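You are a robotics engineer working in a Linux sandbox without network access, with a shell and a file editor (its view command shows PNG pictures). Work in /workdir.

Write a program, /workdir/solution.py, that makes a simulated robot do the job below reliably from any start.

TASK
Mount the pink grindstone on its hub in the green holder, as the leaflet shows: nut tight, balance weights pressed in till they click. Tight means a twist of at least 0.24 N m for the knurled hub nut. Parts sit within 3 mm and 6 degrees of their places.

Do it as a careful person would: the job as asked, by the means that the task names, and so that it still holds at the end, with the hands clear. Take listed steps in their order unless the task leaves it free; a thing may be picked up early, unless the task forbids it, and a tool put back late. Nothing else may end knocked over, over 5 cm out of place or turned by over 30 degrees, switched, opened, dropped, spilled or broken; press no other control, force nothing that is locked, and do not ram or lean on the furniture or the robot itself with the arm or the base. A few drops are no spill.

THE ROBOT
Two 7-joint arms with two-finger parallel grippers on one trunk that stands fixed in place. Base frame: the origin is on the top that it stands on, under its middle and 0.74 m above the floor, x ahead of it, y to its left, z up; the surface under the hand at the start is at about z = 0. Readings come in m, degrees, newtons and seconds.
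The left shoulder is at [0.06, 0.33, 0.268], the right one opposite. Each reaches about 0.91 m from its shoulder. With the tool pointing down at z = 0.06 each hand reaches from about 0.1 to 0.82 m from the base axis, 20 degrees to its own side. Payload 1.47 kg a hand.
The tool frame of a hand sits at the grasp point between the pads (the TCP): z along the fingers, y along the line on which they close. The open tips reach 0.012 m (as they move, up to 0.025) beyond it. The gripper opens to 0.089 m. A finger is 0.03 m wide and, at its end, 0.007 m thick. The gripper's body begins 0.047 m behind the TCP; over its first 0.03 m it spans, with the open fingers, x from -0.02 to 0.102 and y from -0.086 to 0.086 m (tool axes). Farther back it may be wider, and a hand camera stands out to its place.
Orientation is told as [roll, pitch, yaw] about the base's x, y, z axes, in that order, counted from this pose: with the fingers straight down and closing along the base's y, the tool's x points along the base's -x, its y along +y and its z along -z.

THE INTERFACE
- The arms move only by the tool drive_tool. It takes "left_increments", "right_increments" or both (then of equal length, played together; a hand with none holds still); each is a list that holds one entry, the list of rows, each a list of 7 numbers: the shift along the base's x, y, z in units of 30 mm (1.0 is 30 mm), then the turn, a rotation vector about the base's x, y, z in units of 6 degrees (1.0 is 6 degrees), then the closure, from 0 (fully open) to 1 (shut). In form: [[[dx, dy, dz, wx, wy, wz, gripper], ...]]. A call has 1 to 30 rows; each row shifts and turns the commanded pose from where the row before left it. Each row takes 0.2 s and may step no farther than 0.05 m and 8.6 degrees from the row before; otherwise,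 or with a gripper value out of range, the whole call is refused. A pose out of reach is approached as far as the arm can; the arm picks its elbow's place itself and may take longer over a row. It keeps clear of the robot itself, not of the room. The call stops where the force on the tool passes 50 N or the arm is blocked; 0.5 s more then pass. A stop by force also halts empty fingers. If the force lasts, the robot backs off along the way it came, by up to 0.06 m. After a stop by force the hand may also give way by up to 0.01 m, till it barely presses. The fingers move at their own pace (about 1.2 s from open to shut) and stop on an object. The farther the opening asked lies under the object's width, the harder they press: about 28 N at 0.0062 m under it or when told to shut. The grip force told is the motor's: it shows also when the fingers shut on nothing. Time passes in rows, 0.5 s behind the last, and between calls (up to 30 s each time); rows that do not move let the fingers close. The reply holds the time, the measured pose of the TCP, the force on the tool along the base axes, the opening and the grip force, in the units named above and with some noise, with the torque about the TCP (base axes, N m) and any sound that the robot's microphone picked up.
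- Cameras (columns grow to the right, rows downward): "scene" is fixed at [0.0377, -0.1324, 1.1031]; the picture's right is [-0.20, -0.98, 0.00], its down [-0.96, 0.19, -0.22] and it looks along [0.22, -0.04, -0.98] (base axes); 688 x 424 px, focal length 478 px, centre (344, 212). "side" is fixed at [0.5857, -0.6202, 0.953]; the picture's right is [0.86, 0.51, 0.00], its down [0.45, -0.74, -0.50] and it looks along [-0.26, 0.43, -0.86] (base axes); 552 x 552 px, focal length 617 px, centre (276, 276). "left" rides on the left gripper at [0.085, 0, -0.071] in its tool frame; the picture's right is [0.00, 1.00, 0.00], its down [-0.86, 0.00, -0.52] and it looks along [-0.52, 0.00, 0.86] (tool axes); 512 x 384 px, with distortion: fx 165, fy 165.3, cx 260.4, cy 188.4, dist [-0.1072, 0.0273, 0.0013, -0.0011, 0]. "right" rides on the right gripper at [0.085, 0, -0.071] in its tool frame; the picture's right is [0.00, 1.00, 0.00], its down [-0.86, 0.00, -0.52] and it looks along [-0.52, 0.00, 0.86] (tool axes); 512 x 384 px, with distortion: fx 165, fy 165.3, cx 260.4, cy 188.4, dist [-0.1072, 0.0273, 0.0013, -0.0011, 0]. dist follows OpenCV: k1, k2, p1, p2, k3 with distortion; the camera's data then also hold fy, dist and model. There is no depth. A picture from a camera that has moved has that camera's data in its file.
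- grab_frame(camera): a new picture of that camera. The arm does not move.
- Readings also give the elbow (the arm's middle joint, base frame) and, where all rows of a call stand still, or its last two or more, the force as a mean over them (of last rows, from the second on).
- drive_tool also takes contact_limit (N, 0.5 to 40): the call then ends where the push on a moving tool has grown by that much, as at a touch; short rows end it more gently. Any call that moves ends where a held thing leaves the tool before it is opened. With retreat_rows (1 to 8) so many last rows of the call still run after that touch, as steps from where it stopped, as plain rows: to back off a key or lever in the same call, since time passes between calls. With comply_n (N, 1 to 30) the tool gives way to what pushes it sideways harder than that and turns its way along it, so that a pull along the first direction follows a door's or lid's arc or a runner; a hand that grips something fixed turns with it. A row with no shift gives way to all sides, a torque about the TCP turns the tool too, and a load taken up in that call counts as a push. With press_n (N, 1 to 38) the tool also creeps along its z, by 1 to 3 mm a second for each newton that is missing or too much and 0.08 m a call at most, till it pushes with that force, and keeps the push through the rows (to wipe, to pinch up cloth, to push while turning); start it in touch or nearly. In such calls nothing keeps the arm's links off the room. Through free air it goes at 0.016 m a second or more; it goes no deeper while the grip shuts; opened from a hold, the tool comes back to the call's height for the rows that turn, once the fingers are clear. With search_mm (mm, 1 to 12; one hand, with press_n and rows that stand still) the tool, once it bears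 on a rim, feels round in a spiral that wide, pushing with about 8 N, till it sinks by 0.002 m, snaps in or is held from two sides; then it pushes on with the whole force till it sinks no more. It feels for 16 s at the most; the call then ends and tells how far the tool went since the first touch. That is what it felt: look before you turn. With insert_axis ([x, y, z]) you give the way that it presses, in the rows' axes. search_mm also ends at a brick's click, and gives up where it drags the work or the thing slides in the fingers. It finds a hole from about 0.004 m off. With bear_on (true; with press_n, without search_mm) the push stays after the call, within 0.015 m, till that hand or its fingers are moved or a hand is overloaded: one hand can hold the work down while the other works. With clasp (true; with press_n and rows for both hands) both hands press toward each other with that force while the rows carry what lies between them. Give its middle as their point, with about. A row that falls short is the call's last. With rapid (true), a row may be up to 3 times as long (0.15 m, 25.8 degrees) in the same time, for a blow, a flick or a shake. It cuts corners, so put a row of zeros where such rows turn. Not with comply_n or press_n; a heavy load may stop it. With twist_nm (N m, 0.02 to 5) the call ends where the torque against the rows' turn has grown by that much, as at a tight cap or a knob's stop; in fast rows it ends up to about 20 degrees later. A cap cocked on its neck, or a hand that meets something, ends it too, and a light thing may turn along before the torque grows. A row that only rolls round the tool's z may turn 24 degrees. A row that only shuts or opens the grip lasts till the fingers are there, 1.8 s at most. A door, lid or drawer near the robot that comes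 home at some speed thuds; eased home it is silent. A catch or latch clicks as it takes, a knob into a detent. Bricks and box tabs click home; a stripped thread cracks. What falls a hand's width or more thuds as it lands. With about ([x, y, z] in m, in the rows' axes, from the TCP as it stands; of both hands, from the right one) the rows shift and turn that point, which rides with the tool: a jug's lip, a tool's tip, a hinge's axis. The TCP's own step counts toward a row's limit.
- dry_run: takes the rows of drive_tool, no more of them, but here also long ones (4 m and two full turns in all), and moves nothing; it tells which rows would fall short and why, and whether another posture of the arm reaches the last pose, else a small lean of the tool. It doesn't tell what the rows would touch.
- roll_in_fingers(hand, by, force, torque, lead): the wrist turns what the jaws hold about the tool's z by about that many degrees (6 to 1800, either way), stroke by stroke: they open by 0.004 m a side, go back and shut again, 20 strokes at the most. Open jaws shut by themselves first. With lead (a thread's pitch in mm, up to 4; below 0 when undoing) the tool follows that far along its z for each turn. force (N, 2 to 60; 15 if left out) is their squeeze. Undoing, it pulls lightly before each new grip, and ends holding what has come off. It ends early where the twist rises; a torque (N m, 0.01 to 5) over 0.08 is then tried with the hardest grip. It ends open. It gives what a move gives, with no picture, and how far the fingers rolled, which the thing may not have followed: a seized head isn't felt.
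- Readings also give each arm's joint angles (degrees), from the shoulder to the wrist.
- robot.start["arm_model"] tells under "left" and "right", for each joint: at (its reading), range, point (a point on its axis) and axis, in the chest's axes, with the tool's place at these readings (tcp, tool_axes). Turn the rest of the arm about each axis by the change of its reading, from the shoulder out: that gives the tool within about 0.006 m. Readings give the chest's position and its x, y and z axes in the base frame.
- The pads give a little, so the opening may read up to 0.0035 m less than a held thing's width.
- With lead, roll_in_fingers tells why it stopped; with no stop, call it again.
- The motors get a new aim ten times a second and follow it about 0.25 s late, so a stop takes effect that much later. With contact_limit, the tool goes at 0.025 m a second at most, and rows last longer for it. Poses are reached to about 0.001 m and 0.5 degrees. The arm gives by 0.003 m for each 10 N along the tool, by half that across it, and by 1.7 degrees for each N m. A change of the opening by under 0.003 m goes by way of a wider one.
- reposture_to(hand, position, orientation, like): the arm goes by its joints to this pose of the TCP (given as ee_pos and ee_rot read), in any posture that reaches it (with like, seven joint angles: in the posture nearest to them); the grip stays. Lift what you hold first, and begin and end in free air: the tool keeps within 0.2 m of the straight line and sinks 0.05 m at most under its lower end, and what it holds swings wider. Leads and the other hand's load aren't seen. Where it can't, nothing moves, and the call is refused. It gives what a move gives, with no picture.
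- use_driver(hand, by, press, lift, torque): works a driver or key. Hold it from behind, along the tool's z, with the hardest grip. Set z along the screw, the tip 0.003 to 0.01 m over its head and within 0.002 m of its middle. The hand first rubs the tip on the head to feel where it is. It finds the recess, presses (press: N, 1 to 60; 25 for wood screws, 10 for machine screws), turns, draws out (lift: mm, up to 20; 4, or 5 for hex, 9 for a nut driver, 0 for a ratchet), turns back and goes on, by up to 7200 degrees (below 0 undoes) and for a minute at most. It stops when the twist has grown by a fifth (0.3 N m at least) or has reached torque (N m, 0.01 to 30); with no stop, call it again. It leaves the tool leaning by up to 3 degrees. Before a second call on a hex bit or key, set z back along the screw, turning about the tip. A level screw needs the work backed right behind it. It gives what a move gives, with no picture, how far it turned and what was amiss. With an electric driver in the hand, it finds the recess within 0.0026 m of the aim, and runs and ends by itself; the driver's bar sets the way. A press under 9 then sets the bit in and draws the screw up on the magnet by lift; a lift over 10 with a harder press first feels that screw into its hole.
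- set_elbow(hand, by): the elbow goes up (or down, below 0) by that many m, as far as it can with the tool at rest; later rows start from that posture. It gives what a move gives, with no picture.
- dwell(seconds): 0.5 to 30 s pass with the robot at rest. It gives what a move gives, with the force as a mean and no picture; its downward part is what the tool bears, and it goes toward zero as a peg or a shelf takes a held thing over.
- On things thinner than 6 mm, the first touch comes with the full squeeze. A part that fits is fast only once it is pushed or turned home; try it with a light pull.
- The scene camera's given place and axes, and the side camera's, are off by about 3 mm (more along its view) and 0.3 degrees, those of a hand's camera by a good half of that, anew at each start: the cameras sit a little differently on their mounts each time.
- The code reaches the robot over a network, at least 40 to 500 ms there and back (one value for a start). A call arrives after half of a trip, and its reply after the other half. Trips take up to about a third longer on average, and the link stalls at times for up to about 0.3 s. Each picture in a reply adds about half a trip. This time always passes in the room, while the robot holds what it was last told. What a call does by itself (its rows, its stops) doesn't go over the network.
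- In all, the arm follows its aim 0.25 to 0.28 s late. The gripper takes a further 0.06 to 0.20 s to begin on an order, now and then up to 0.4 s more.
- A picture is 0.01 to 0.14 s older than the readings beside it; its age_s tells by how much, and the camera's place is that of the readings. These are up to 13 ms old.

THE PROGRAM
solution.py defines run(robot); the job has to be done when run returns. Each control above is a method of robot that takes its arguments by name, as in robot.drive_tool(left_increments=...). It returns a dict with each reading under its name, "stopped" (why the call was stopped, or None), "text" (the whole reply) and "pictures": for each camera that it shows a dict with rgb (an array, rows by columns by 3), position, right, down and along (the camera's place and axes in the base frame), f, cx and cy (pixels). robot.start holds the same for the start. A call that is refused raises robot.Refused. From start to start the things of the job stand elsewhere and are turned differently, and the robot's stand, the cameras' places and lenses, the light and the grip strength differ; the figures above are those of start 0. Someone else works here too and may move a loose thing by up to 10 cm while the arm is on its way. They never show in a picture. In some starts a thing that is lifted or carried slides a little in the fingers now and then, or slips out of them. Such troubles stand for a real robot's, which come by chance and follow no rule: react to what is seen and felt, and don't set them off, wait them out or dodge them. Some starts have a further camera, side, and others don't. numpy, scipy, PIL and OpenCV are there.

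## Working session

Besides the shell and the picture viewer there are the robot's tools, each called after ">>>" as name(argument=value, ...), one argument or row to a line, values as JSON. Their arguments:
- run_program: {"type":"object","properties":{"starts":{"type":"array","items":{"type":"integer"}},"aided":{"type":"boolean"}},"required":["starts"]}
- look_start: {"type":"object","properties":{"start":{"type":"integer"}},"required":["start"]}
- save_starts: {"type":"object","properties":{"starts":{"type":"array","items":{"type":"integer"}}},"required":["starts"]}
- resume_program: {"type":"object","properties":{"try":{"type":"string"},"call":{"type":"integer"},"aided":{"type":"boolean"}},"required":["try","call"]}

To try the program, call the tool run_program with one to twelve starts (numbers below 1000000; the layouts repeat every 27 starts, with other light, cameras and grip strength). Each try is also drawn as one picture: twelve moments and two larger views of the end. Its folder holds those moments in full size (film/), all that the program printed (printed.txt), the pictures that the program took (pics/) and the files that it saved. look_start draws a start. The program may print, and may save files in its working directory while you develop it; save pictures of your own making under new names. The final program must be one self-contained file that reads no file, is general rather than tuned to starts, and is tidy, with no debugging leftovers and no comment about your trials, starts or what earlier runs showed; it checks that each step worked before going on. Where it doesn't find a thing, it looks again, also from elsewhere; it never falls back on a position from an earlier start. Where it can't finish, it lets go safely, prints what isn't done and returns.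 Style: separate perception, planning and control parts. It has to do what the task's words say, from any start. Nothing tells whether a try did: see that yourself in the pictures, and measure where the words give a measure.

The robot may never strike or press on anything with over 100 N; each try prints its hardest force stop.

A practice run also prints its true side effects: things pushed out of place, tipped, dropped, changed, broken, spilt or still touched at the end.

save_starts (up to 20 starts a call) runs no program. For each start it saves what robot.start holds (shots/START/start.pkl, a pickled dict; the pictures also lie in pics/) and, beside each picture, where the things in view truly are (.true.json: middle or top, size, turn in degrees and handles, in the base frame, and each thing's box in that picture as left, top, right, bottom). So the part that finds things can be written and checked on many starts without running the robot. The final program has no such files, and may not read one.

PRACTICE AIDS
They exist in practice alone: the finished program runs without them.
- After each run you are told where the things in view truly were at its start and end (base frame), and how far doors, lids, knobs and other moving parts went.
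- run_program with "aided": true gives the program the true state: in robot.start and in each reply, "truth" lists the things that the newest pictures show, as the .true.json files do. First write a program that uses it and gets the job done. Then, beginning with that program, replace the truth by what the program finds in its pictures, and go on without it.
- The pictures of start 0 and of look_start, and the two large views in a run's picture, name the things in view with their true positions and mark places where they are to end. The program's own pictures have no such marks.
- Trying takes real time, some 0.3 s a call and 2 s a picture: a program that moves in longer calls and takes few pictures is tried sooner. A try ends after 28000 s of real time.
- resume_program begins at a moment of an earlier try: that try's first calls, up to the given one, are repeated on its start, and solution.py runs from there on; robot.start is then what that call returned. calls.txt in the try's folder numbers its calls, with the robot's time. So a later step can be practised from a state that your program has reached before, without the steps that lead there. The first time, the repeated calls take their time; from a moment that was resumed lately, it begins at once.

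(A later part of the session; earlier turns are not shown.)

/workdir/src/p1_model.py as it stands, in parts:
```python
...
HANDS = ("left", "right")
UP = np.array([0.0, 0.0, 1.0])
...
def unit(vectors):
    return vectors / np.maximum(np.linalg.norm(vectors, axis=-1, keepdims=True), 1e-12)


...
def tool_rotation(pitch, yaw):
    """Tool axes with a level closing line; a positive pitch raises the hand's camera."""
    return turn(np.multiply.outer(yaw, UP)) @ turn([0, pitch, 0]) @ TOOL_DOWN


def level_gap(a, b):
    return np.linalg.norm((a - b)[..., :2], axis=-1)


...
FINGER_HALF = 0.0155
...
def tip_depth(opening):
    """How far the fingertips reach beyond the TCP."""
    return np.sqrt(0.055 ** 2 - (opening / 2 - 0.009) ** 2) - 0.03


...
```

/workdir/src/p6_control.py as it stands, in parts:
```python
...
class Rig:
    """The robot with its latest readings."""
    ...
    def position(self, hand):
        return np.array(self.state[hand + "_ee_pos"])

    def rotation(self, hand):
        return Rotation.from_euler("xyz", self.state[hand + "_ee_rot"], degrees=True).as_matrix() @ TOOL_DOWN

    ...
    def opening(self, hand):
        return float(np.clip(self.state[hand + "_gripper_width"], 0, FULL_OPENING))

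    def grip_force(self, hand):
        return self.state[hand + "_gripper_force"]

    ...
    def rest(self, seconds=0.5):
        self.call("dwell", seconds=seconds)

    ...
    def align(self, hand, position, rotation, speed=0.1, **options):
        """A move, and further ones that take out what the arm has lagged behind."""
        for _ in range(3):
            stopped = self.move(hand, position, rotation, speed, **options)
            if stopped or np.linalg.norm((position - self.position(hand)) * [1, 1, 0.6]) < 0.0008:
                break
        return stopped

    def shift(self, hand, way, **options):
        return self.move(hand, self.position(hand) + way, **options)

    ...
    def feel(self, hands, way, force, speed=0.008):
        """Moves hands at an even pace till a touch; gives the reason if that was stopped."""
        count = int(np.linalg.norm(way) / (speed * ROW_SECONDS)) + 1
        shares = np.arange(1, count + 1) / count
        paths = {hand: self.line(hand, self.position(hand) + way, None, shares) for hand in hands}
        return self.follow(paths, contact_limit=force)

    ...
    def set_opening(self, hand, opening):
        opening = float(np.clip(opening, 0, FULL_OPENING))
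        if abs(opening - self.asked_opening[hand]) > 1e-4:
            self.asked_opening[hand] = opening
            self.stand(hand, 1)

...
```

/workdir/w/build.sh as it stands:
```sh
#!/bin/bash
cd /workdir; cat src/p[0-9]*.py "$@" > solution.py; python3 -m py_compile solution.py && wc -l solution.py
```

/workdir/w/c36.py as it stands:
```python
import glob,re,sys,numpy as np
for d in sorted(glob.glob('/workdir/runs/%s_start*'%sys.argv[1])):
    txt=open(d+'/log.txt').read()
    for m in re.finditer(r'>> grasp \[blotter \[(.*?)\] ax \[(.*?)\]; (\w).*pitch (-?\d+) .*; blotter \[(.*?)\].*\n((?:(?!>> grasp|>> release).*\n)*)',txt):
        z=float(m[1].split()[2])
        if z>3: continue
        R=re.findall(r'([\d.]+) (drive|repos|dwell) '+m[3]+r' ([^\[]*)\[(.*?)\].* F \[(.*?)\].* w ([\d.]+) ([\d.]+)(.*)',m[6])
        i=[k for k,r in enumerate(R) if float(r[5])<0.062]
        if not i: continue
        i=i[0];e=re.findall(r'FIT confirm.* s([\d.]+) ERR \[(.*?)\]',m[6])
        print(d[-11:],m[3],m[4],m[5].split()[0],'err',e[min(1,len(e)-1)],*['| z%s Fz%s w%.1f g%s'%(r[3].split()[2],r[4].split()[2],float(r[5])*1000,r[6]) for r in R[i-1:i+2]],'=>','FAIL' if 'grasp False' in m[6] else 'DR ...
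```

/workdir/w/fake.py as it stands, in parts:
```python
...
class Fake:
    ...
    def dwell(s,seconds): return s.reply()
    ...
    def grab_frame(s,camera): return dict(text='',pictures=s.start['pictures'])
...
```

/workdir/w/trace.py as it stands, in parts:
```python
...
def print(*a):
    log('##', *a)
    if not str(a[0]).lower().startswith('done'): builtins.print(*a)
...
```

```bash
cd /workdir/w; python3 c36.py 028; cat x1.py; for d in ../runs/026_* ../runs/027_*; do echo $d; cut -c1-170 $d/printed.txt | head -40; done; grep -n "" ../runs/030_start87/calls.txt | sed -n '215,235p' | cut -c1-100
```

```text
028_start59 l 35 -15.2 err ('0.84', '-0.8  0.5  0. ') | z24.6 Fz-0.5 w70.2 g0.0 | z26.7 Fz5.8 w55.9 g7.5 | z33.4 Fz-0.3 w55.9 g7.2 => ok
028_start60 r 35 -15.2 err ('0.84', '-0.3  0.2  0. ') | z26.1 Fz0.6 w70.5 g0.0 | z26.6 Fz1.9 w56.5 g7.2 | z33.5 Fz-0.2 w56.5 g7.9 => SLIP3
028_start60 l 35 -15.2 err ('0.85', ' 0.3 -0.5  0. ') | z26.1 Fz0.0 w70.6 g0.1 | z26.6 Fz0.4 w56.4 g4.7 | z33.8 Fz0.5 w56.4 g4.8 => ok
028_start71 r 35 -15.2 err ('0.84', ' 0.3 -0.7  0. ') | z25.3 Fz0.4 w70.4 g0.1 | z27.3 Fz4.0 w55.5 g5.5 | z29.5 Fz-0.1 w52.8 g0.1 => SLIP3
028_start71 r 35 -15.2 err ('0.84', '0.1 0.  0. ') | z25.9 Fz-0.8 w70.1 g0.0 | z26.8 Fz1.3 w56.0 g5.9 | z33.8 Fz0.1 w56.0 g6.4 => ok
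def run(robot):
    S = dict(robot.start); rig = Rig.__new__(Rig); rig.robot = robot; rig.sounds = []; rig.state = robot.dwell(seconds=0.5)
    rig.asked_opening = {h: rig.opening(h) for h in HANDS}; h = 'right'
    def true(near):
        T = [t for t in robot.grab_frame(camera=h)['truth'] if 'card' in t['name']]
        t = min(T, key=lambda t: level_gap(np.array(t['centre']), near)); return np.array(t['centre']), t['tilt']
    c, _ = true(rig.position(h))
    def st(): return f"z{(rig.position(h) + rig.rotation(h) @ [-FINGER_HALF, 0, tip_depth(rig.opening(h))])[2]*1000:.1f} F{rig.force(h)[2]} w{rig.opening(h)*1000:.1f}/{rig.state[h+'_gripper_force']}"
    for pitch, w in [(p, w) for p in (8, 20, 35, 45, 55) for w in (0.056, 0.055, 0.053)]:
        R = tool_rotation(pitch, 15.0); corner = R @ [-FINGER_HALF, 0, tip_depth(0.058)]
        rig.set_opening(h, 0.063)
        rig.move(h, c * [1, 1, 0] + 0.02 * UP - corner, R, contact_limit=8)
        rig.align(h, c * [1, 1, 0] + 0.004 * UP - corner, R, speed=0.025, contact_limit=8)
        rig.feel([h], -0.008 * UP, 2.5, speed=0.004); rig.rest(); o = [st()]
        rig.set_opening(h, w)
        o.append(st()); rig.shift(h, 0.012 * UP, speed=0.02); o.append(st()); c2, tilt = true(c)
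        print(pitch, w, '|', ' | '.join(o), f'UP {tilt}' if c2[2] > 0.005 else 'no')
        if c2[2] > 0.005: rig.shift(h, -0.009 * UP, speed=0.02)
        rig.set_opening(h, 0.07); c, _ = true(c)
../runs/026_start59
0 0.0565 0 | z20.3 F-0.3 w64.0/0.2 | z22.1 F4.8 w56.3/1.7 | z32.5 F0.1 w56.3/0.0 no
0 0.055 0 | z20.1 F0.0 w64.3/0.1 | z23.5 F6.0 w54.0/2.5 | z25.9 F0.1 w54.8/0.1 no
0 0.055 1 | z20.0 F1.5 w64.4/0.0 | z22.5 F4.9 w55.6/1.8 | z32.9 F-0.1 w54.9/0.0 no
0 0.05 0 | z20.3 F0.2 w63.8/0.1 | z24.3 F8.3 w50.4/2.9 | z25.0 F-0.8 w49.8/0.1 no
4 0.0565 0 | z20.1 F-0.2 w64.4/0.3 | z19.9 F4.6 w64.6/0.7 | z21.7 F3.5 w57.1/0.7 | z32.8 F0.3 w56.7/0.1 no
4 0.055 0 | z20.2 F0.7 w63.8/0.2 | z20.2 F2.9 w63.8/0.0 | z23.3 F4.1 w54.5/1.6 | z26.1 F-0.6 w57.6/0.0 no
4 0.055 1 | z20.4 F0.2 w63.6/0.2 | z20.1 F5.2 w64.2/1.1 | z22.9 F5.5 w55.3/2.1 | z32.2 F0.1 w54.9/0.1 no
4 0.05 0 | z20.3 F-0.3 w63.9/0.2 | z20.2 F4.0 w63.9/0.7 | z24.7 F3.3 w48.4/0.5 | z24.6 F-0.1 w53.1/0.1 no
12 0.0565 0 | z20.4 F-0.1 w64.7/0.6 | z20.0 F14.0 w64.8/5.0 | z22.0 F8.9 w57.5/2.3 | z22.8 F1.6 w56.5/0.1 no
12 0.055 0 | z20.3 F0.3 w64.5/0.1 | z19.9 F12.8 w64.5/4.1 | z21.7 F11.0 w55.9/4.3 | z25.0 F0.1 w54.5/0.2 no
12 0.055 1 | z20.3 F0.4 w64.3/0.1 | z19.2 F9.1 w65.3/2.8 | z21.4 F0.1 w58.9/0.1 | z32.9 F-0.7 w54.2/0.1 no
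12 0.05 0 | z20.5 F0.3 w64.3/0.0 | z19.7 F12.4 w65.3/3.9 | z23.7 F6.4 w49.4/1.2 | z24.4 F0.1 w49.4/0.2 no
../runs/027_start59
8 0.056 | z0.2 F1.2 w62.5/0.1 | z0.1 F3.0 w56.4/0.8 | z11.4 F0.5 w56.1/0.1 no
8 0.055 | z0.2 F0.7 w63.2/0.4 | z-0.0 F3.4 w56.2/2.1 | z11.3 F-0.3 w55.2/0.0 no
8 0.053 | z4.1 F0.1 w63.4/0.3 | z4.0 F3.4 w53.5/0.4 | z14.5 F0.2 w53.1/0.0 no
20 0.056 | z0.2 F0.1 w63.8/0.1 | z0.3 F3.1 w55.9/4.2 | z11.1 F0.0 w55.9/3.9 UP 0
20 0.055 | z0.0 F-0.2 w63.4/0.4 | z0.2 F3.2 w55.9/1.1 | z11.3 F0.0 w55.9/0.8 UP 1
20 0.053 | z0.6 F0.6 w62.7/0.0 | z0.5 F2.5 w55.5/5.5 | z11.2 F-0.5 w53.9/1.8 UP 0
35 0.056 | z-0.1 F0.1 w62.2/0.3 | z-0.1 F2.7 w57.0/1.1 | z11.0 F-0.4 w56.5/0.0 no
35 0.055 | z-0.3 F-0.1 w62.6/0.0 | z-0.1 F2.7 w56.2/3.0 | z11.6 F0.0 w56.2/3.1 UP 0
35 0.053 | z0.3 F-0.8 w63.3/0.0 | z0.3 F4.4 w55.9/7.6 | z12.0 F0.0 w55.9/7.4 UP 0
45 0.056 | z-0.2 F0.3 w63.3/0.1 | z-0.2 F2.4 w56.3/0.5 | z11.0 F1.1 w56.2/0.0 no
45 0.055 | z-0.2 F0.1 w63.1/0.0 | z-0.1 F2.0 w56.0/2.0 | z11.5 F-1.0 w56.0/1.3 UP 0
45 0.053 | z0.1 F-0.5 w62.8/0.1 | z-0.0 F3.4 w56.2/8.1 | z11.9 F-0.4 w56.2/7.7 UP 0
55 0.056 | z-0.1 F-0.2 w63.1/0.0 | z-0.1 F2.5 w57.0/1.2 | z10.7 F0.0 w56.6/0.1 no
55 0.055 | z-0.2 F-0.1 w62.6/0.1 | z-0.3 F2.1 w56.0/3.5 | z11.2 F-0.3 w56.0/3.8 UP 0
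55 0.053 | z-0.2 F-0.3 w62.8/0.1 | z-0.3 F1.8 w56.0/10.3 | z12.1 F-0.2 w56.0/9.9 UP 0
215:215 395.3 s drive_tool
216:216 396.7 s drive_tool
217:217 398.1 s reposture_to
218:218 399.4 s dwell
219:219 399.7 s grab_frame
220:220 402.8 s reposture_to
221:221 404.1 s dwell
222:222 404.4 s grab_frame
223:223 409.0 s reposture_to
224:224 410.3 s dwell
225:225 410.6 s grab_frame
226:226 413.2 s reposture_to
227:227 414.5 s dwell
228:228 414.8 s grab_frame
229:229 417.3 s reposture_to
230:230 418.6 s dwell
231:231 419.0 s grab_frame
232:232 422.9 s reposture_to
233:233 424.1 s dwell
234:234 424.4 s grab_frame
235:235 426.9 s reposture_to
```

```bash
cd /workdir/w; grep -E " (450.8|476.9) s" ../runs/030_start87/calls.txt; cat > x2.py <<'EOF'
def run(robot):
    rig = Rig.__new__(Rig); rig.robot = robot; rig.sounds = []; rig.state = robot.dwell(seconds=0.5)
    rig.asked_opening = {h: rig.opening(h) for h in HANDS}; h = min(HANDS, key=lambda h: rig.position(h)[2])
    rng = np.random.default_rng(0)
    def true(near):
        T = [t for t in robot.grab_frame(camera='scene')['truth'] + robot.grab_frame(camera=h)['truth'] if 'card' in t['name']]
        t = min(T, key=lambda t: level_gap(np.array(t['centre']), near)); return np.array(t['centre']), t['tilt']
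    c, _ = true(rig.position(h)); side = 1 if h == 'right' else -1; yaw = -30.0 if h == 'right' else 150.0
    def st(): return f"z{(rig.position(h) + rig.rotation(h) @ [-side * FINGER_HALF, 0, tip_depth(rig.opening(h))])[2]*1000:.1f} F{rig.force(h)[2]} w{rig.opening(h)*1000:.1f}/{rig.state[h+'_gripper_force']}"
    for pitch, force, off in [(p, f, o) for p in (25, 35, 45) for f in (2.5, 6) for o in (-0.0015, 0.0, 0.0015)]:
        R = tool_rotation(side * pitch, yaw); corner = R @ [-side * FINGER_HALF, 0, tip_depth(0.058)] - off * unit(R[:, 2] * [1, 1, 0])
        rig.set_opening(h, 0.063)
        rig.align(h, c * [1, 1, 0] + 0.004 * UP - corner, R, speed=0.025, contact_limit=8)
        rig.feel([h], -0.008 * UP, force, speed=0.004); o = [st()]
        rig.set_opening(h, 0.053)
        o.append(st()); rig.shift(h, 0.008 * UP, speed=0.02); o.append(st())
        if rig.grip_force(h) > 1.5:
            rig.shift(h, 0.08 * UP, speed=0.15); rig.rest(5); rig.shift(h, -0.08 * UP, speed=0.1)
        up = rig.grip_force(h) > 1.5
        print(pitch, force, off * 1000, '|', ' | '.join(o), 'UP' if up else 'no')
        if up: rig.shift(h, -0.005 * UP, speed=0.02)
        rig.set_opening(h, 0.07); rig.shift(h, 0.005 * UP); c, _ = true(c)
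EOF
cd ..; w/build.sh w/x2.py
```

```text
247 450.8 s drive_tool
261 476.9 s drive_tool
2424 solution.py
```

>>> resume_program(
  try="030_start87",
  call=247,
  aided=true,
)

```text
start 87: the program ran to its end; ended at 752 s after 192 calls; force stops 0; side effects: none; picture: runs/031_start87/film.png
truly, at the start (base frame, m): wheel hub middle [0.443, -0.076, 0.035], turned 82.0 degrees; blue card blotter middle [0.289, 0.267, 0.021], turned -123.0 degrees; pink grindstone middle [0.406, -0.228, 0.038], turned -92.0 degrees; blue card blotter middle [0.237, 0.187, 0.021], turned -123.0 degrees; outer flange middle [0.381, 0.051, 0.006], turned 39.0 degrees; knurled hub nut middle [0.221, -0.203, 0.01], turned 10.0 degrees; brass balance weight middle [0.153, -0.167, 0.012], turned 49.0 degrees; brass balance weight middle [0.304, -0.345, 0.012], turned -87.0 degrees; brass balance weight middle [0.191, -0.088, 0.012], turned 72.0 degrees; leaflet middle [0.64, -0.025, 0.133], turned -92.0 degrees; wheel rest middle [0.406, -0.228, 0.019], turned -92.0 degrees; weight block middle [0.255, -0.31, 0.007], turned -90.0 degrees; blotter board middle [0.263, 0.227, 0.013], turned -123.0 degrees
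truly, at the end (base frame, m): wheel hub middle [0.33, -0.075, 0.066], turned 90.0 degrees; blue card blotter middle [0.313, 0.196, 0.001], turned -147.0 degrees; pink grindstone middle [0.33, -0.075, 0.065], turned -82.0 degrees; blue card blotter middle [0.33, -0.075, 0.056], turned -152.0 degrees; outer flange middle [0.381, 0.051, 0.006], turned 39.0 degrees; knurled hub nut middle [0.221, -0.203, 0.01], turned 10.0 degrees; brass balance weight middle [0.153, -0.167, 0.012], turned 49.0 degrees; brass balance weight middle [0.304, -0.345, 0.012], turned -87.0 degrees; brass balance weight middle [0.191, -0.088, 0.012], turned 72.0 degrees; blotter board middle [0.263, 0.227, 0.013], turned -123.0 degrees; leaflet middle [0.64, -0.025, 0.133], turned -92.0 degrees; wheel rest middle [0.406, -0.228, 0.019], turned -91.0 degrees
25 2.5 -1.5 | z0.2 F0.0 w63.7/0.3 | z0.4 F3.8 w54.9/3.1 | z1.7 F-0.4 w56.8/0.0 no
25 2.5 0.0 | z0.1 F1.3 w62.8/0.1 | z0.7 F3.6 w53.8/3.3 | z4.1 F0.5 w53.0/0.1 no
25 2.5 1.5 | z0.1 F0.0 w62.9/0.1 | z0.9 F3.6 w53.8/2.7 | z2.0 F0.6 w52.7/0.0 no
25 6 -1.5 | z0.0 F0.8 w62.4/0.0 | z1.2 F5.0 w53.4/2.5 | z3.9 F-0.5 w52.8/0.1 no
25 6 0.0 | z-0.0 F4.6 w63.7/0.9 | z0.5 F7.2 w56.7/7.3 | z1.5 F0.2 w50.8/0.1 no
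25 6 1.5 | z0.0 F0.7 w62.8/0.2 | z1.2 F5.6 w53.7/2.5 | z5.9 F0.2 w53.0/0.1 no
35 2.5 -1.5 | z-0.1 F0.4 w62.8/1.0 | z0.2 F3.3 w56.3/6.6 | z6.8 F-1.2 w56.3/6.6 UP
35 2.5 0.0 | z-0.1 F0.6 w63.7/0.2 | z0.1 F2.1 w57.4/9.8 | z2.0 F0.0 w53.0/0.0 no
35 2.5 1.5 | z0.1 F0.4 w62.9/0.9 | z1.0 F4.1 w53.5/1.8 | z6.9 F0.6 w52.6/0.1 no
35 6 -1.5 | z-0.1 F4.2 w63.2/1.2 | z-0.0 F6.2 w56.5/6.7 | z4.6 F0.4 w56.5/6.5 UP
35 6 0.0 | z-0.1 F1.3 w62.3/0.0 | z0.0 F3.4 w56.8/7.1 | z2.4 F0.5 w53.2/0.1 no
35 6 1.5 | z-0.2 F0.5 w63.1/0.6 | z0.8 F5.0 w54.4/2.5 | z1.9 F0.3 w53.2/0.0 no
45 2.5 -1.5 | z-0.2 F0.5 w63.3/0.0 | z-0.0 F2.9 w56.3/5.2 | z6.8 F-0.7 w56.3/5.1 UP
45 2.5 0.0 | z-0.1 F1.7 w63.5/0.0 | z0.1 F3.4 w57.5/8.8 | z1.4 F0.1 w52.7/0.0 no
45 2.5 1.5 | z-0.0 F0.8 w63.0/0.0 | z0.9 F3.7 w53.0/1.4 | z6.9 F0.5 w52.8/0.1 no
45 6 -1.5 | z-0.2 F4.0 w62.9/0.4 | z-0.2 F5.9 w56.4/5.7 | z4.6 F-0.6 w55.8/5.3 UP
45 6 0.0 | z0.1 F3.5 w63.8/0.3 | z0.0 F5.6 w57.2/6.9 | z4.7 F0.7 w57.2/6.5 UP
45 6 1.5 | z-0.2 F4.8 w63.5/0.3 | z-0.3 F6.9 w57.1/9.7 | z2.4 F0.5 w52.5/0.0 no
```

```bash
cd /workdir; sed -i 's/for p in (25, 35, 45) for f in (2.5, 6) for o in (-0.0015, 0.0, 0.0015)/for p in (25, 35, 45, 55) for f in (4,) for o in (-0.0008, -0.0016, -0.0024, -0.0032, -0.0045)/' w/x2.py; w/build.sh w/x2.py
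```

```text
2424 solution.py
```

>>> resume_program(
  try="030_start87",
  call=247,
  aided=true,
)

```text
start 87: the program ran to its end; ended at 857 s after 235 calls; force stops 0; side effects: none; picture: runs/032_start87/film.png
truly, at the start (base frame, m): wheel hub middle [0.443, -0.076, 0.035], turned 82.0 degrees; blue card blotter middle [0.289, 0.267, 0.021], turned -123.0 degrees; pink grindstone middle [0.406, -0.228, 0.038], turned -92.0 degrees; blue card blotter middle [0.237, 0.187, 0.021], turned -123.0 degrees; outer flange middle [0.381, 0.051, 0.006], turned 39.0 degrees; knurled hub nut middle [0.221, -0.203, 0.01], turned 10.0 degrees; brass balance weight middle [0.153, -0.167, 0.012], turned 49.0 degrees; brass balance weight middle [0.304, -0.345, 0.012], turned -87.0 degrees; brass balance weight middle [0.191, -0.088, 0.012], turned 72.0 degrees; leaflet middle [0.64, -0.025, 0.133], turned -92.0 degrees; wheel rest middle [0.406, -0.228, 0.019], turned -92.0 degrees; weight block middle [0.255, -0.31, 0.007], turned -90.0 degrees; blotter board middle [0.263, 0.227, 0.013], turned -123.0 degrees
truly, at the end (base frame, m): wheel hub middle [0.33, -0.075, 0.066], turned 90.0 degrees; blue card blotter middle [0.307, 0.195, 0.005], turned -154.0 degrees; pink grindstone middle [0.33, -0.075, 0.065], turned -82.0 degrees; outer flange middle [0.381, 0.051, 0.006], turned 39.0 degrees; knurled hub nut middle [0.221, -0.203, 0.01], turned 10.0 degrees; brass balance weight middle [0.153, -0.167, 0.012], turned 49.0 degrees; brass balance weight middle [0.304, -0.345, 0.012], turned -87.0 degrees; brass balance weight middle [0.191, -0.088, 0.012], turned 72.0 degrees; blotter board middle [0.261, 0.228, 0.013], turned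 -123.0 degrees; leaflet middle [0.64, -0.025, 0.133], turned -92.0 degrees; wheel rest middle [0.406, -0.228, 0.019], turned -91.0 degrees
25 4 -0.8 | z0.1 F0.1 w63.7/0.6 | z1.2 F4.8 w53.2/1.8 | z1.7 F-0.4 w52.5/0.0 no
25 4 -1.6 | z0.3 F0.1 w62.7/0.0 | z0.5 F3.2 w55.8/5.8 | z2.1 F-0.3 w52.7/0.1 no
25 4 -2.4 | z0.1 F0.5 w62.8/0.1 | z0.9 F5.6 w53.5/2.2 | z1.6 F0.7 w53.0/0.1 no
25 4 -3.2 | z0.2 F1.0 w63.2/0.1 | z0.3 F3.3 w55.5/4.5 | z4.0 F0.3 w53.2/0.0 no
25 4 -4.5 | z0.1 F0.2 w63.3/0.0 | z0.1 F3.1 w53.9/1.1 | z6.5 F-0.2 w53.2/0.2 no
35 4 -0.8 | z-0.0 F0.4 w63.0/0.0 | z0.0 F3.3 w56.9/6.5 | z2.1 F0.0 w53.3/0.1 no
35 4 -1.6 | z0.0 F0.5 w63.4/0.1 | z0.1 F2.2 w56.8/7.1 | z7.0 F-0.6 w56.3/5.7 no
35 4 -2.4 | z0.0 F1.0 w63.2/0.0 | z-0.1 F1.8 w56.6/5.2 | z6.3 F0.0 w56.6/5.1 UP
35 4 -3.2 | z0.2 F0.1 w63.0/0.1 | z0.2 F3.4 w55.1/2.9 | z3.3 F-0.4 w52.9/0.0 no
35 4 -4.5 | z-0.1 F0.2 w63.6/0.1 | z0.1 F2.3 w55.5/3.6 | z3.2 F-0.4 w53.6/0.1 no
45 4 -0.8 | z-0.2 F0.8 w63.3/0.0 | z0.1 F3.6 w56.9/6.5 | z6.5 F0.9 w56.9/5.8 UP
45 4 -1.6 | z-0.2 F1.2 w62.6/0.1 | z0.1 F1.9 w56.9/7.5 | z6.8 F0.5 w56.9/7.4 UP
45 4 -2.4 | z-0.0 F0.4 w63.1/0.3 | z0.0 F2.4 w56.6/5.5 | z6.5 F0.4 w56.1/5.3 UP
45 4 -3.2 | z0.0 F1.3 w63.3/0.0 | z-0.1 F2.8 w56.1/4.7 | z6.4 F0.1 w56.1/5.0 UP
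45 4 -4.5 | z0.1 F0.3 w63.1/0.2 | z-0.2 F1.2 w54.8/3.1 | z6.2 F0.5 w54.8/2.6 UP
55 4 -0.8 | z-0.4 F1.2 w63.1/0.1 | z-0.3 F2.5 w58.3/9.9 | z6.7 F0.4 w58.3/10.5 UP
55 4 -1.6 | z-0.4 F1.2 w63.2/0.2 | z-0.0 F1.8 w57.7/9.8 | z7.0 F-0.5 w57.7/9.6 UP
55 4 -2.4 | z-0.5 F0.6 w63.1/0.1 | z-0.0 F2.0 w57.5/9.3 | z7.4 F-0.1 w57.5/8.9 UP
55 4 -3.2 | z-0.4 F-0.1 w62.8/0.2 | z-0.3 F1.3 w57.3/9.1 | z7.4 F-0.7 w57.3/8.4 UP
55 4 -4.5 | z0.1 F0.5 w63.8/0.2 | z-0.1 F2.3 w56.7/7.6 | z7.0 F-0.3 w56.7/7.2 UP
```

```bash
cd /workdir; sed -i 's/for p in (25, 35, 45, 55) for f in (4,) for o in (-0.0008, -0.0016, -0.0024, -0.0032, -0.0045)/for p in (45, 55) for f in (-0.0018, -0.001, 0.0) for o in (-0.001, -0.0024, -0.0038)/; s/rig.set_opening(h, 0.063)/rig.set_opening(h, 0.07)/; s/+ 0.004 \* UP - corner, R, speed=0.025, contact_limit=8/+ force * UP - corner, R, speed=0.025, contact_limit=5/; s/rig.feel(\[h\], -0.008 \* UP, force, speed=0.004); //' w/x2.py; w/build.sh w/x2.py
```

```text
2424 solution.py
```

>>> resume_program(
  try="030_start87",
  call=247,
  aided=true,
)

```text
start 87: the program ran to its end; ended at 821 s after 204 calls; force stops 0; side effects: none; picture: runs/033_start87/film.png
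truly, at the start (base frame, m): wheel hub middle [0.443, -0.076, 0.035], turned 82.0 degrees; blue card blotter middle [0.289, 0.267, 0.021], turned -123.0 degrees; pink grindstone middle [0.406, -0.228, 0.038], turned -92.0 degrees; blue card blotter middle [0.237, 0.187, 0.021], turned -123.0 degrees; outer flange middle [0.381, 0.051, 0.006], turned 39.0 degrees; knurled hub nut middle [0.221, -0.203, 0.01], turned 10.0 degrees; brass balance weight middle [0.153, -0.167, 0.012], turned 49.0 degrees; brass balance weight middle [0.304, -0.345, 0.012], turned -87.0 degrees; brass balance weight middle [0.191, -0.088, 0.012], turned 72.0 degrees; leaflet middle [0.64, -0.025, 0.133], turned -92.0 degrees; wheel rest middle [0.406, -0.228, 0.019], turned -92.0 degrees; weight block middle [0.255, -0.31, 0.007], turned -90.0 degrees; blotter board middle [0.263, 0.227, 0.013], turned -123.0 degrees
truly, at the end (base frame, m): wheel hub middle [0.33, -0.075, 0.066], turned 90.0 degrees; blue card blotter middle [0.303, 0.195, 0.005], turned -151.0 degrees; pink grindstone middle [0.33, -0.075, 0.065], turned -82.0 degrees; outer flange middle [0.381, 0.051, 0.006], turned 39.0 degrees; knurled hub nut middle [0.221, -0.203, 0.01], turned 10.0 degrees; brass balance weight middle [0.153, -0.167, 0.012], turned 49.0 degrees; brass balance weight middle [0.304, -0.345, 0.012], turned -87.0 degrees; brass balance weight middle [0.191, -0.088, 0.012], turned 72.0 degrees; blotter board middle [0.263, 0.227, 0.013], turned -123.0 degrees; leaflet middle [0.64, -0.025, 0.133], turned -92.0 degrees; wheel rest middle [0.406, -0.228, 0.019], turned -91.0 degrees
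45 -0.0018 -1.0 | z-0.0 F0.0 w70.0/0.0 | z0.1 F4.1 w56.9/7.0 | z5.7 F0.9 w56.9/7.0 UP
45 -0.0018 -2.4 | z-0.1 F2.9 w69.5/0.1 | z-0.2 F5.5 w56.4/5.4 | z5.3 F0.4 w55.9/4.7 UP
45 -0.0018 -3.8 | z0.4 F-0.8 w70.1/0.0 | z-0.2 F3.3 w55.3/3.5 | z5.8 F0.0 w55.0/2.4 UP
45 -0.001 -1.0 | z0.8 F0.4 w70.3/0.0 | z-0.2 F2.5 w57.2/7.5 | z7.3 F-0.2 w57.2/7.5 UP
45 -0.001 -2.4 | z1.4 F-0.3 w70.6/0.1 | z0.0 F2.0 w55.9/5.1 | z7.0 F0.0 w55.9/5.3 UP
45 -0.001 -3.8 | z1.3 F-0.3 w70.4/0.0 | z0.1 F2.9 w55.2/2.6 | z6.0 F-0.5 w55.2/2.8 UP
45 0.0 -1.0 | z1.7 F-0.5 w70.5/0.0 | z0.1 F1.2 w56.9/6.7 | z6.7 F0.2 w56.9/6.1 no
45 0.0 -2.4 | z2.2 F-0.7 w70.4/0.0 | z0.0 F1.6 w56.4/5.7 | z8.1 F0.0 w56.4/5.4 UP
45 0.0 -3.8 | z1.6 F-0.4 w70.5/0.1 | z-0.0 F0.6 w55.3/3.2 | z7.5 F-0.3 w55.3/3.5 UP
55 -0.0018 -1.0 | z0.6 F0.2 w69.5/0.0 | z-0.1 F2.8 w58.2/11.5 | z7.0 F0.8 w58.2/10.6 UP
55 -0.0018 -2.4 | z-0.4 F0.8 w69.6/0.1 | z-0.3 F2.6 w57.5/9.9 | z6.1 F-0.3 w57.5/9.5 UP
55 -0.0018 -3.8 | z0.0 F-0.2 w70.1/0.1 | z-0.1 F2.2 w56.4/6.9 | z6.1 F-0.8 w56.4/7.3 UP
55 -0.001 -1.0 | z0.5 F-0.4 w69.8/0.2 | z0.0 F2.6 w58.2/11.6 | z7.4 F0.0 w58.2/11.4 UP
55 -0.001 -2.4 | z0.7 F0.6 w70.1/0.0 | z-0.3 F2.4 w57.5/9.1 | z6.7 F0.5 w57.5/9.0 UP
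55 -0.001 -3.8 | z0.2 F0.1 w69.8/0.0 | z-0.1 F2.8 w56.6/8.1 | z6.4 F-0.1 w56.6/8.4 UP
55 0.0 -1.0 | z1.9 F-0.8 w70.0/0.1 | z0.2 F-0.2 w57.8/10.8 | z7.4 F0.8 w57.8/10.6 UP
55 0.0 -2.4 | z0.7 F0.0 w70.1/0.1 | z-0.0 F0.3 w57.4/9.2 | z7.3 F0.5 w57.4/8.7 UP
55 0.0 -3.8 | z2.2 F-0.2 w69.7/0.1 | z0.1 F-0.5 w57.3/8.4 | z8.4 F0.1 w57.3/9.0 UP
```

```bash
cd /workdir; sed -n '/^def likeness/,/^def find_holder/p' src/p2_perception.py
```

```text
def likeness(colours, material):
    """How much each colour looks like a material, from 0 to 1."""
    red, green, blue = np.moveaxis(np.log((colours + 0.1) / 1.1), -1, 0)
    return MATERIALS[material]((red + green + blue) / 3, red - green, (red + green) / 2 - blue)


def ring(inner, outer):
    points = lattice(*[spaced(-outer, outer, 0.001)] * 2)
    radii = np.linalg.norm(points, axis=1)
    return points[(radii >= inner) & (radii <= outer)]


def oblong(half_x, half_y, band=1.0):
    """Points of a rectangle, or of a band along the inside of its edge."""
    points = lattice(spaced(-half_x, half_x, 0.002), spaced(-half_y, half_y, 0.002))
    return points[np.any(np.abs(points) >= [half_x - band, half_y - band], axis=1)]


def leaflet_pattern():
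    pattern = [("grey", 0.0, oblong(0.01, 0.2) - [0.015, 0], -0.25)]
    across = spaced(-LEAFLET_WIDTH / 2 - 0.04, LEAFLET_WIDTH / 2 + 0.04, 0.002)
    inward = LEAFLET_WIDTH / 2 - np.abs(across)
    for up, share in ((0.012, 0.3), (0.08, 0.2), (0.17, 0.25), (0.26, 0.25)):
        points = leaflet_points(across, up)
        for chosen, weight in ((inward > 0, 0.5), ((inward > 0) & (inward < 0.04), 0.5), (inward < 0, -0.6)):
            pattern.append(("grey", points[0, 2], points[chosen, :2], share * weight))
    return pattern


# What each thing looks like from above: material, height, where, and how much that counts.
PATTERNS = {
    "holder": [("green", PLATE_TOP, oblong(0.054, 0.054, 0.014), 1.0),
               ("green", PLATE_TOP, oblong(0.07, 0.07, 0.014), -1.0)],
    "leaflet": leaflet_pattern(),
    "crate": [("black", 0.1, oblong(0.1, 0.15), 0.5), ("black", 0.02, oblong(0.09, 0.14), 0.5),
              ("black", 0.0, oblong(0.13, 0.18, 0.025), -0.2)],
    "block": [("wood", 0.014, oblong(0.0625, 0.017), 1.0), ("pink", 0.046, oblong(0.0625, 0.017), 0.25),
              ("wood", 0.014, oblong(0.0765, 0.031, 0.01), -0.7)],
    "board": [("wood", 0.008, oblong(0.08, 0.03), 1.0), ("blue", 0.022, oblong(0.08, 0.03), 1.0),
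              ("wood", 0.008, oblong(0.095, 0.045, 0.01), -0.7)],
    "stone": [("pink", 0.016, ring(0.055, 0.074), 1.0), ("pink", 0.016, ring(0.077, 0.095), -0.8)],
    "blotter": [("blue", 0.002, ring(0.014, 0.028), 1.0), ("blue", 0.002, ring(0.0, 0.011), -0.4),
                ("blue", 0.002, ring(0.031, 0.04), -0.8)],
    "flange": [("dark", 0.012, ring(0.014, 0.028), 1.0), ("dark", 0.012, ring(0.033, 0.042), -1.0),
               ("grey", 0.004, ring(0.0, 0.008), -0.3), ("grey", 0.012, ring(0.014, 0.028), 0.3)],
    "hub": [("grey", 0.023, ring(0.014, 0.028), 0.8), ("grey", 0.023, ring(0.0, 0.01), 0.2),
            ("grey", 0.023, ring(0.033, 0.042), -1.0)],
    "lying hub": [("grey", 0.028, ring(0.0, 0.016), 0.6), ("grey", 0.028, ring(0.042, 0.052), -0.8),
                  ("black", 0.028, ring(0.012, 0.036), 0.8), ("black", 0.028, ring(0.048, 0.058), -0.9)],
    "nut": [("grey", 0.019, ring(0.007, 0.0145), 1.0), ("grey", 0.019, ring(0.019, 0.028), -1.5)],
    "lying nut": [("grey", 0.022, ring(0.0, 0.009), 0.8), ("grey", 0.022, ring(0.021, 0.03), -0.9)],
    "weight": [("brass", 0.021, ring(0.0, 0.005), 0.5), ("brass", 0.011, ring(0.0, 0.005), 0.5),
               ("brass", 0.015, ring(0.016, 0.022), -1.0)],
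    "lying weight": [("brass", 0.007, ring(0.0, 0.007), 1.0), ("brass", 0.007, ring(0.016, 0.022), -1.0)],
}


class Chart:
    """Pictures laid over each other on level planes, to look for patterns in."""
    COARSE = 4

    def __init__(self, views, low, high, step):
        self.views, self.step = views, step
        cells = np.ceil((np.asarray(high) - low)[:2] / step / self.COARSE).astype(int)
        self.size = tuple(cells * self.COARSE)
        self.points = self.grid(low, self.size, step)
        self.coarse_points = self.grid(low, cells, step * self.COARSE)
        self.trusts, self.layers = {}, {}

    @staticmethod
    def grid(low, size, step):
        x, y = (low[i] + (np.arange(size[i]) + 0.5) * step for i in range(2))
        return lattice(x, y, [0.0]).reshape(*size, 3)

    def enlarge(self, coarse):
        return cv2.resize(coarse.astype(np.float32), self.size[::-1], interpolation=cv2.INTER_LINEAR)

    def trust(self, height):
        """How much each picture counts at each point: most where it is fine and looks steeply down."""
        height = round(height / 0.05) * 0.05 + 0.01
        if height not in self.trusts:
            points = self.coarse_points.reshape(-1, 3) + height * UP
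            trusts = [view.sees(points) * ramp(unit(view.origin - points)[:, 2], 0.15, 0.8)
                      / (1 + (view.pixel_size(points) / 0.002) ** 3) for view in self.views]
            self.trusts[height] = [self.enlarge(t.reshape(self.coarse_points.shape[:2])) for t in trusts]
        return self.trusts[height]

    def layer(self, material, height):
        if (material, height) not in self.layers:
            total, trusts = np.zeros(self.size, np.float32), self.trust(height)
            for view, trust in zip(self.views, trusts):
                pixels = self.enlarge(view.project(self.coarse_points + height * UP))
                total += trust * likeness(view.sample(pixels), material)
            self.layers[material, height] = total / np.maximum(sum(trusts), 0.05)
        return self.layers[material, height]

    def match(self, name, yaw=0.0, lift=0.0):
        """How well a pattern fits at each point."""
        score = np.zeros(self.size, np.float32)
        for material, height, points, weight in PATTERNS[name]:
            cells = np.rint(points @ turn(yaw * UP)[:2, :2].T / self.step).astype(int)
            half = np.abs(cells).max()
            kernel = np.zeros((2 * half + 1,) * 2, np.float32)
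            np.add.at(kernel, tuple((cells + half).T), weight / len(cells))
            score += cv2.filter2D(self.layer(material, height + lift), -1, kernel, borderType=cv2.BORDER_CONSTANT)
        return score

    def best_place(self, name, yaws, allowed=True):
        """The place where a pattern fits best, and how well."""
        best, best_score = None, -np.inf
        for yaw in yaws:
            score = np.where(allowed, self.match(name, yaw), -1)
            if score.max() > best_score:
                best, best_score = Place(self.points.reshape(-1, 3)[score.argmax()], float(yaw)), score.max()
        return best, best_score

    def peaks(self, score, least, count):
        """The best points of a score, each with its value."""
        tops = (score >= least) & (score == ndimage.maximum_filter(score, int(0.024 / self.step) | 1))
        order = np.argsort(-score[tops])[:count]
        return list(zip(self.points[tops][order], score[tops][order]))


def find_holder(views):
```

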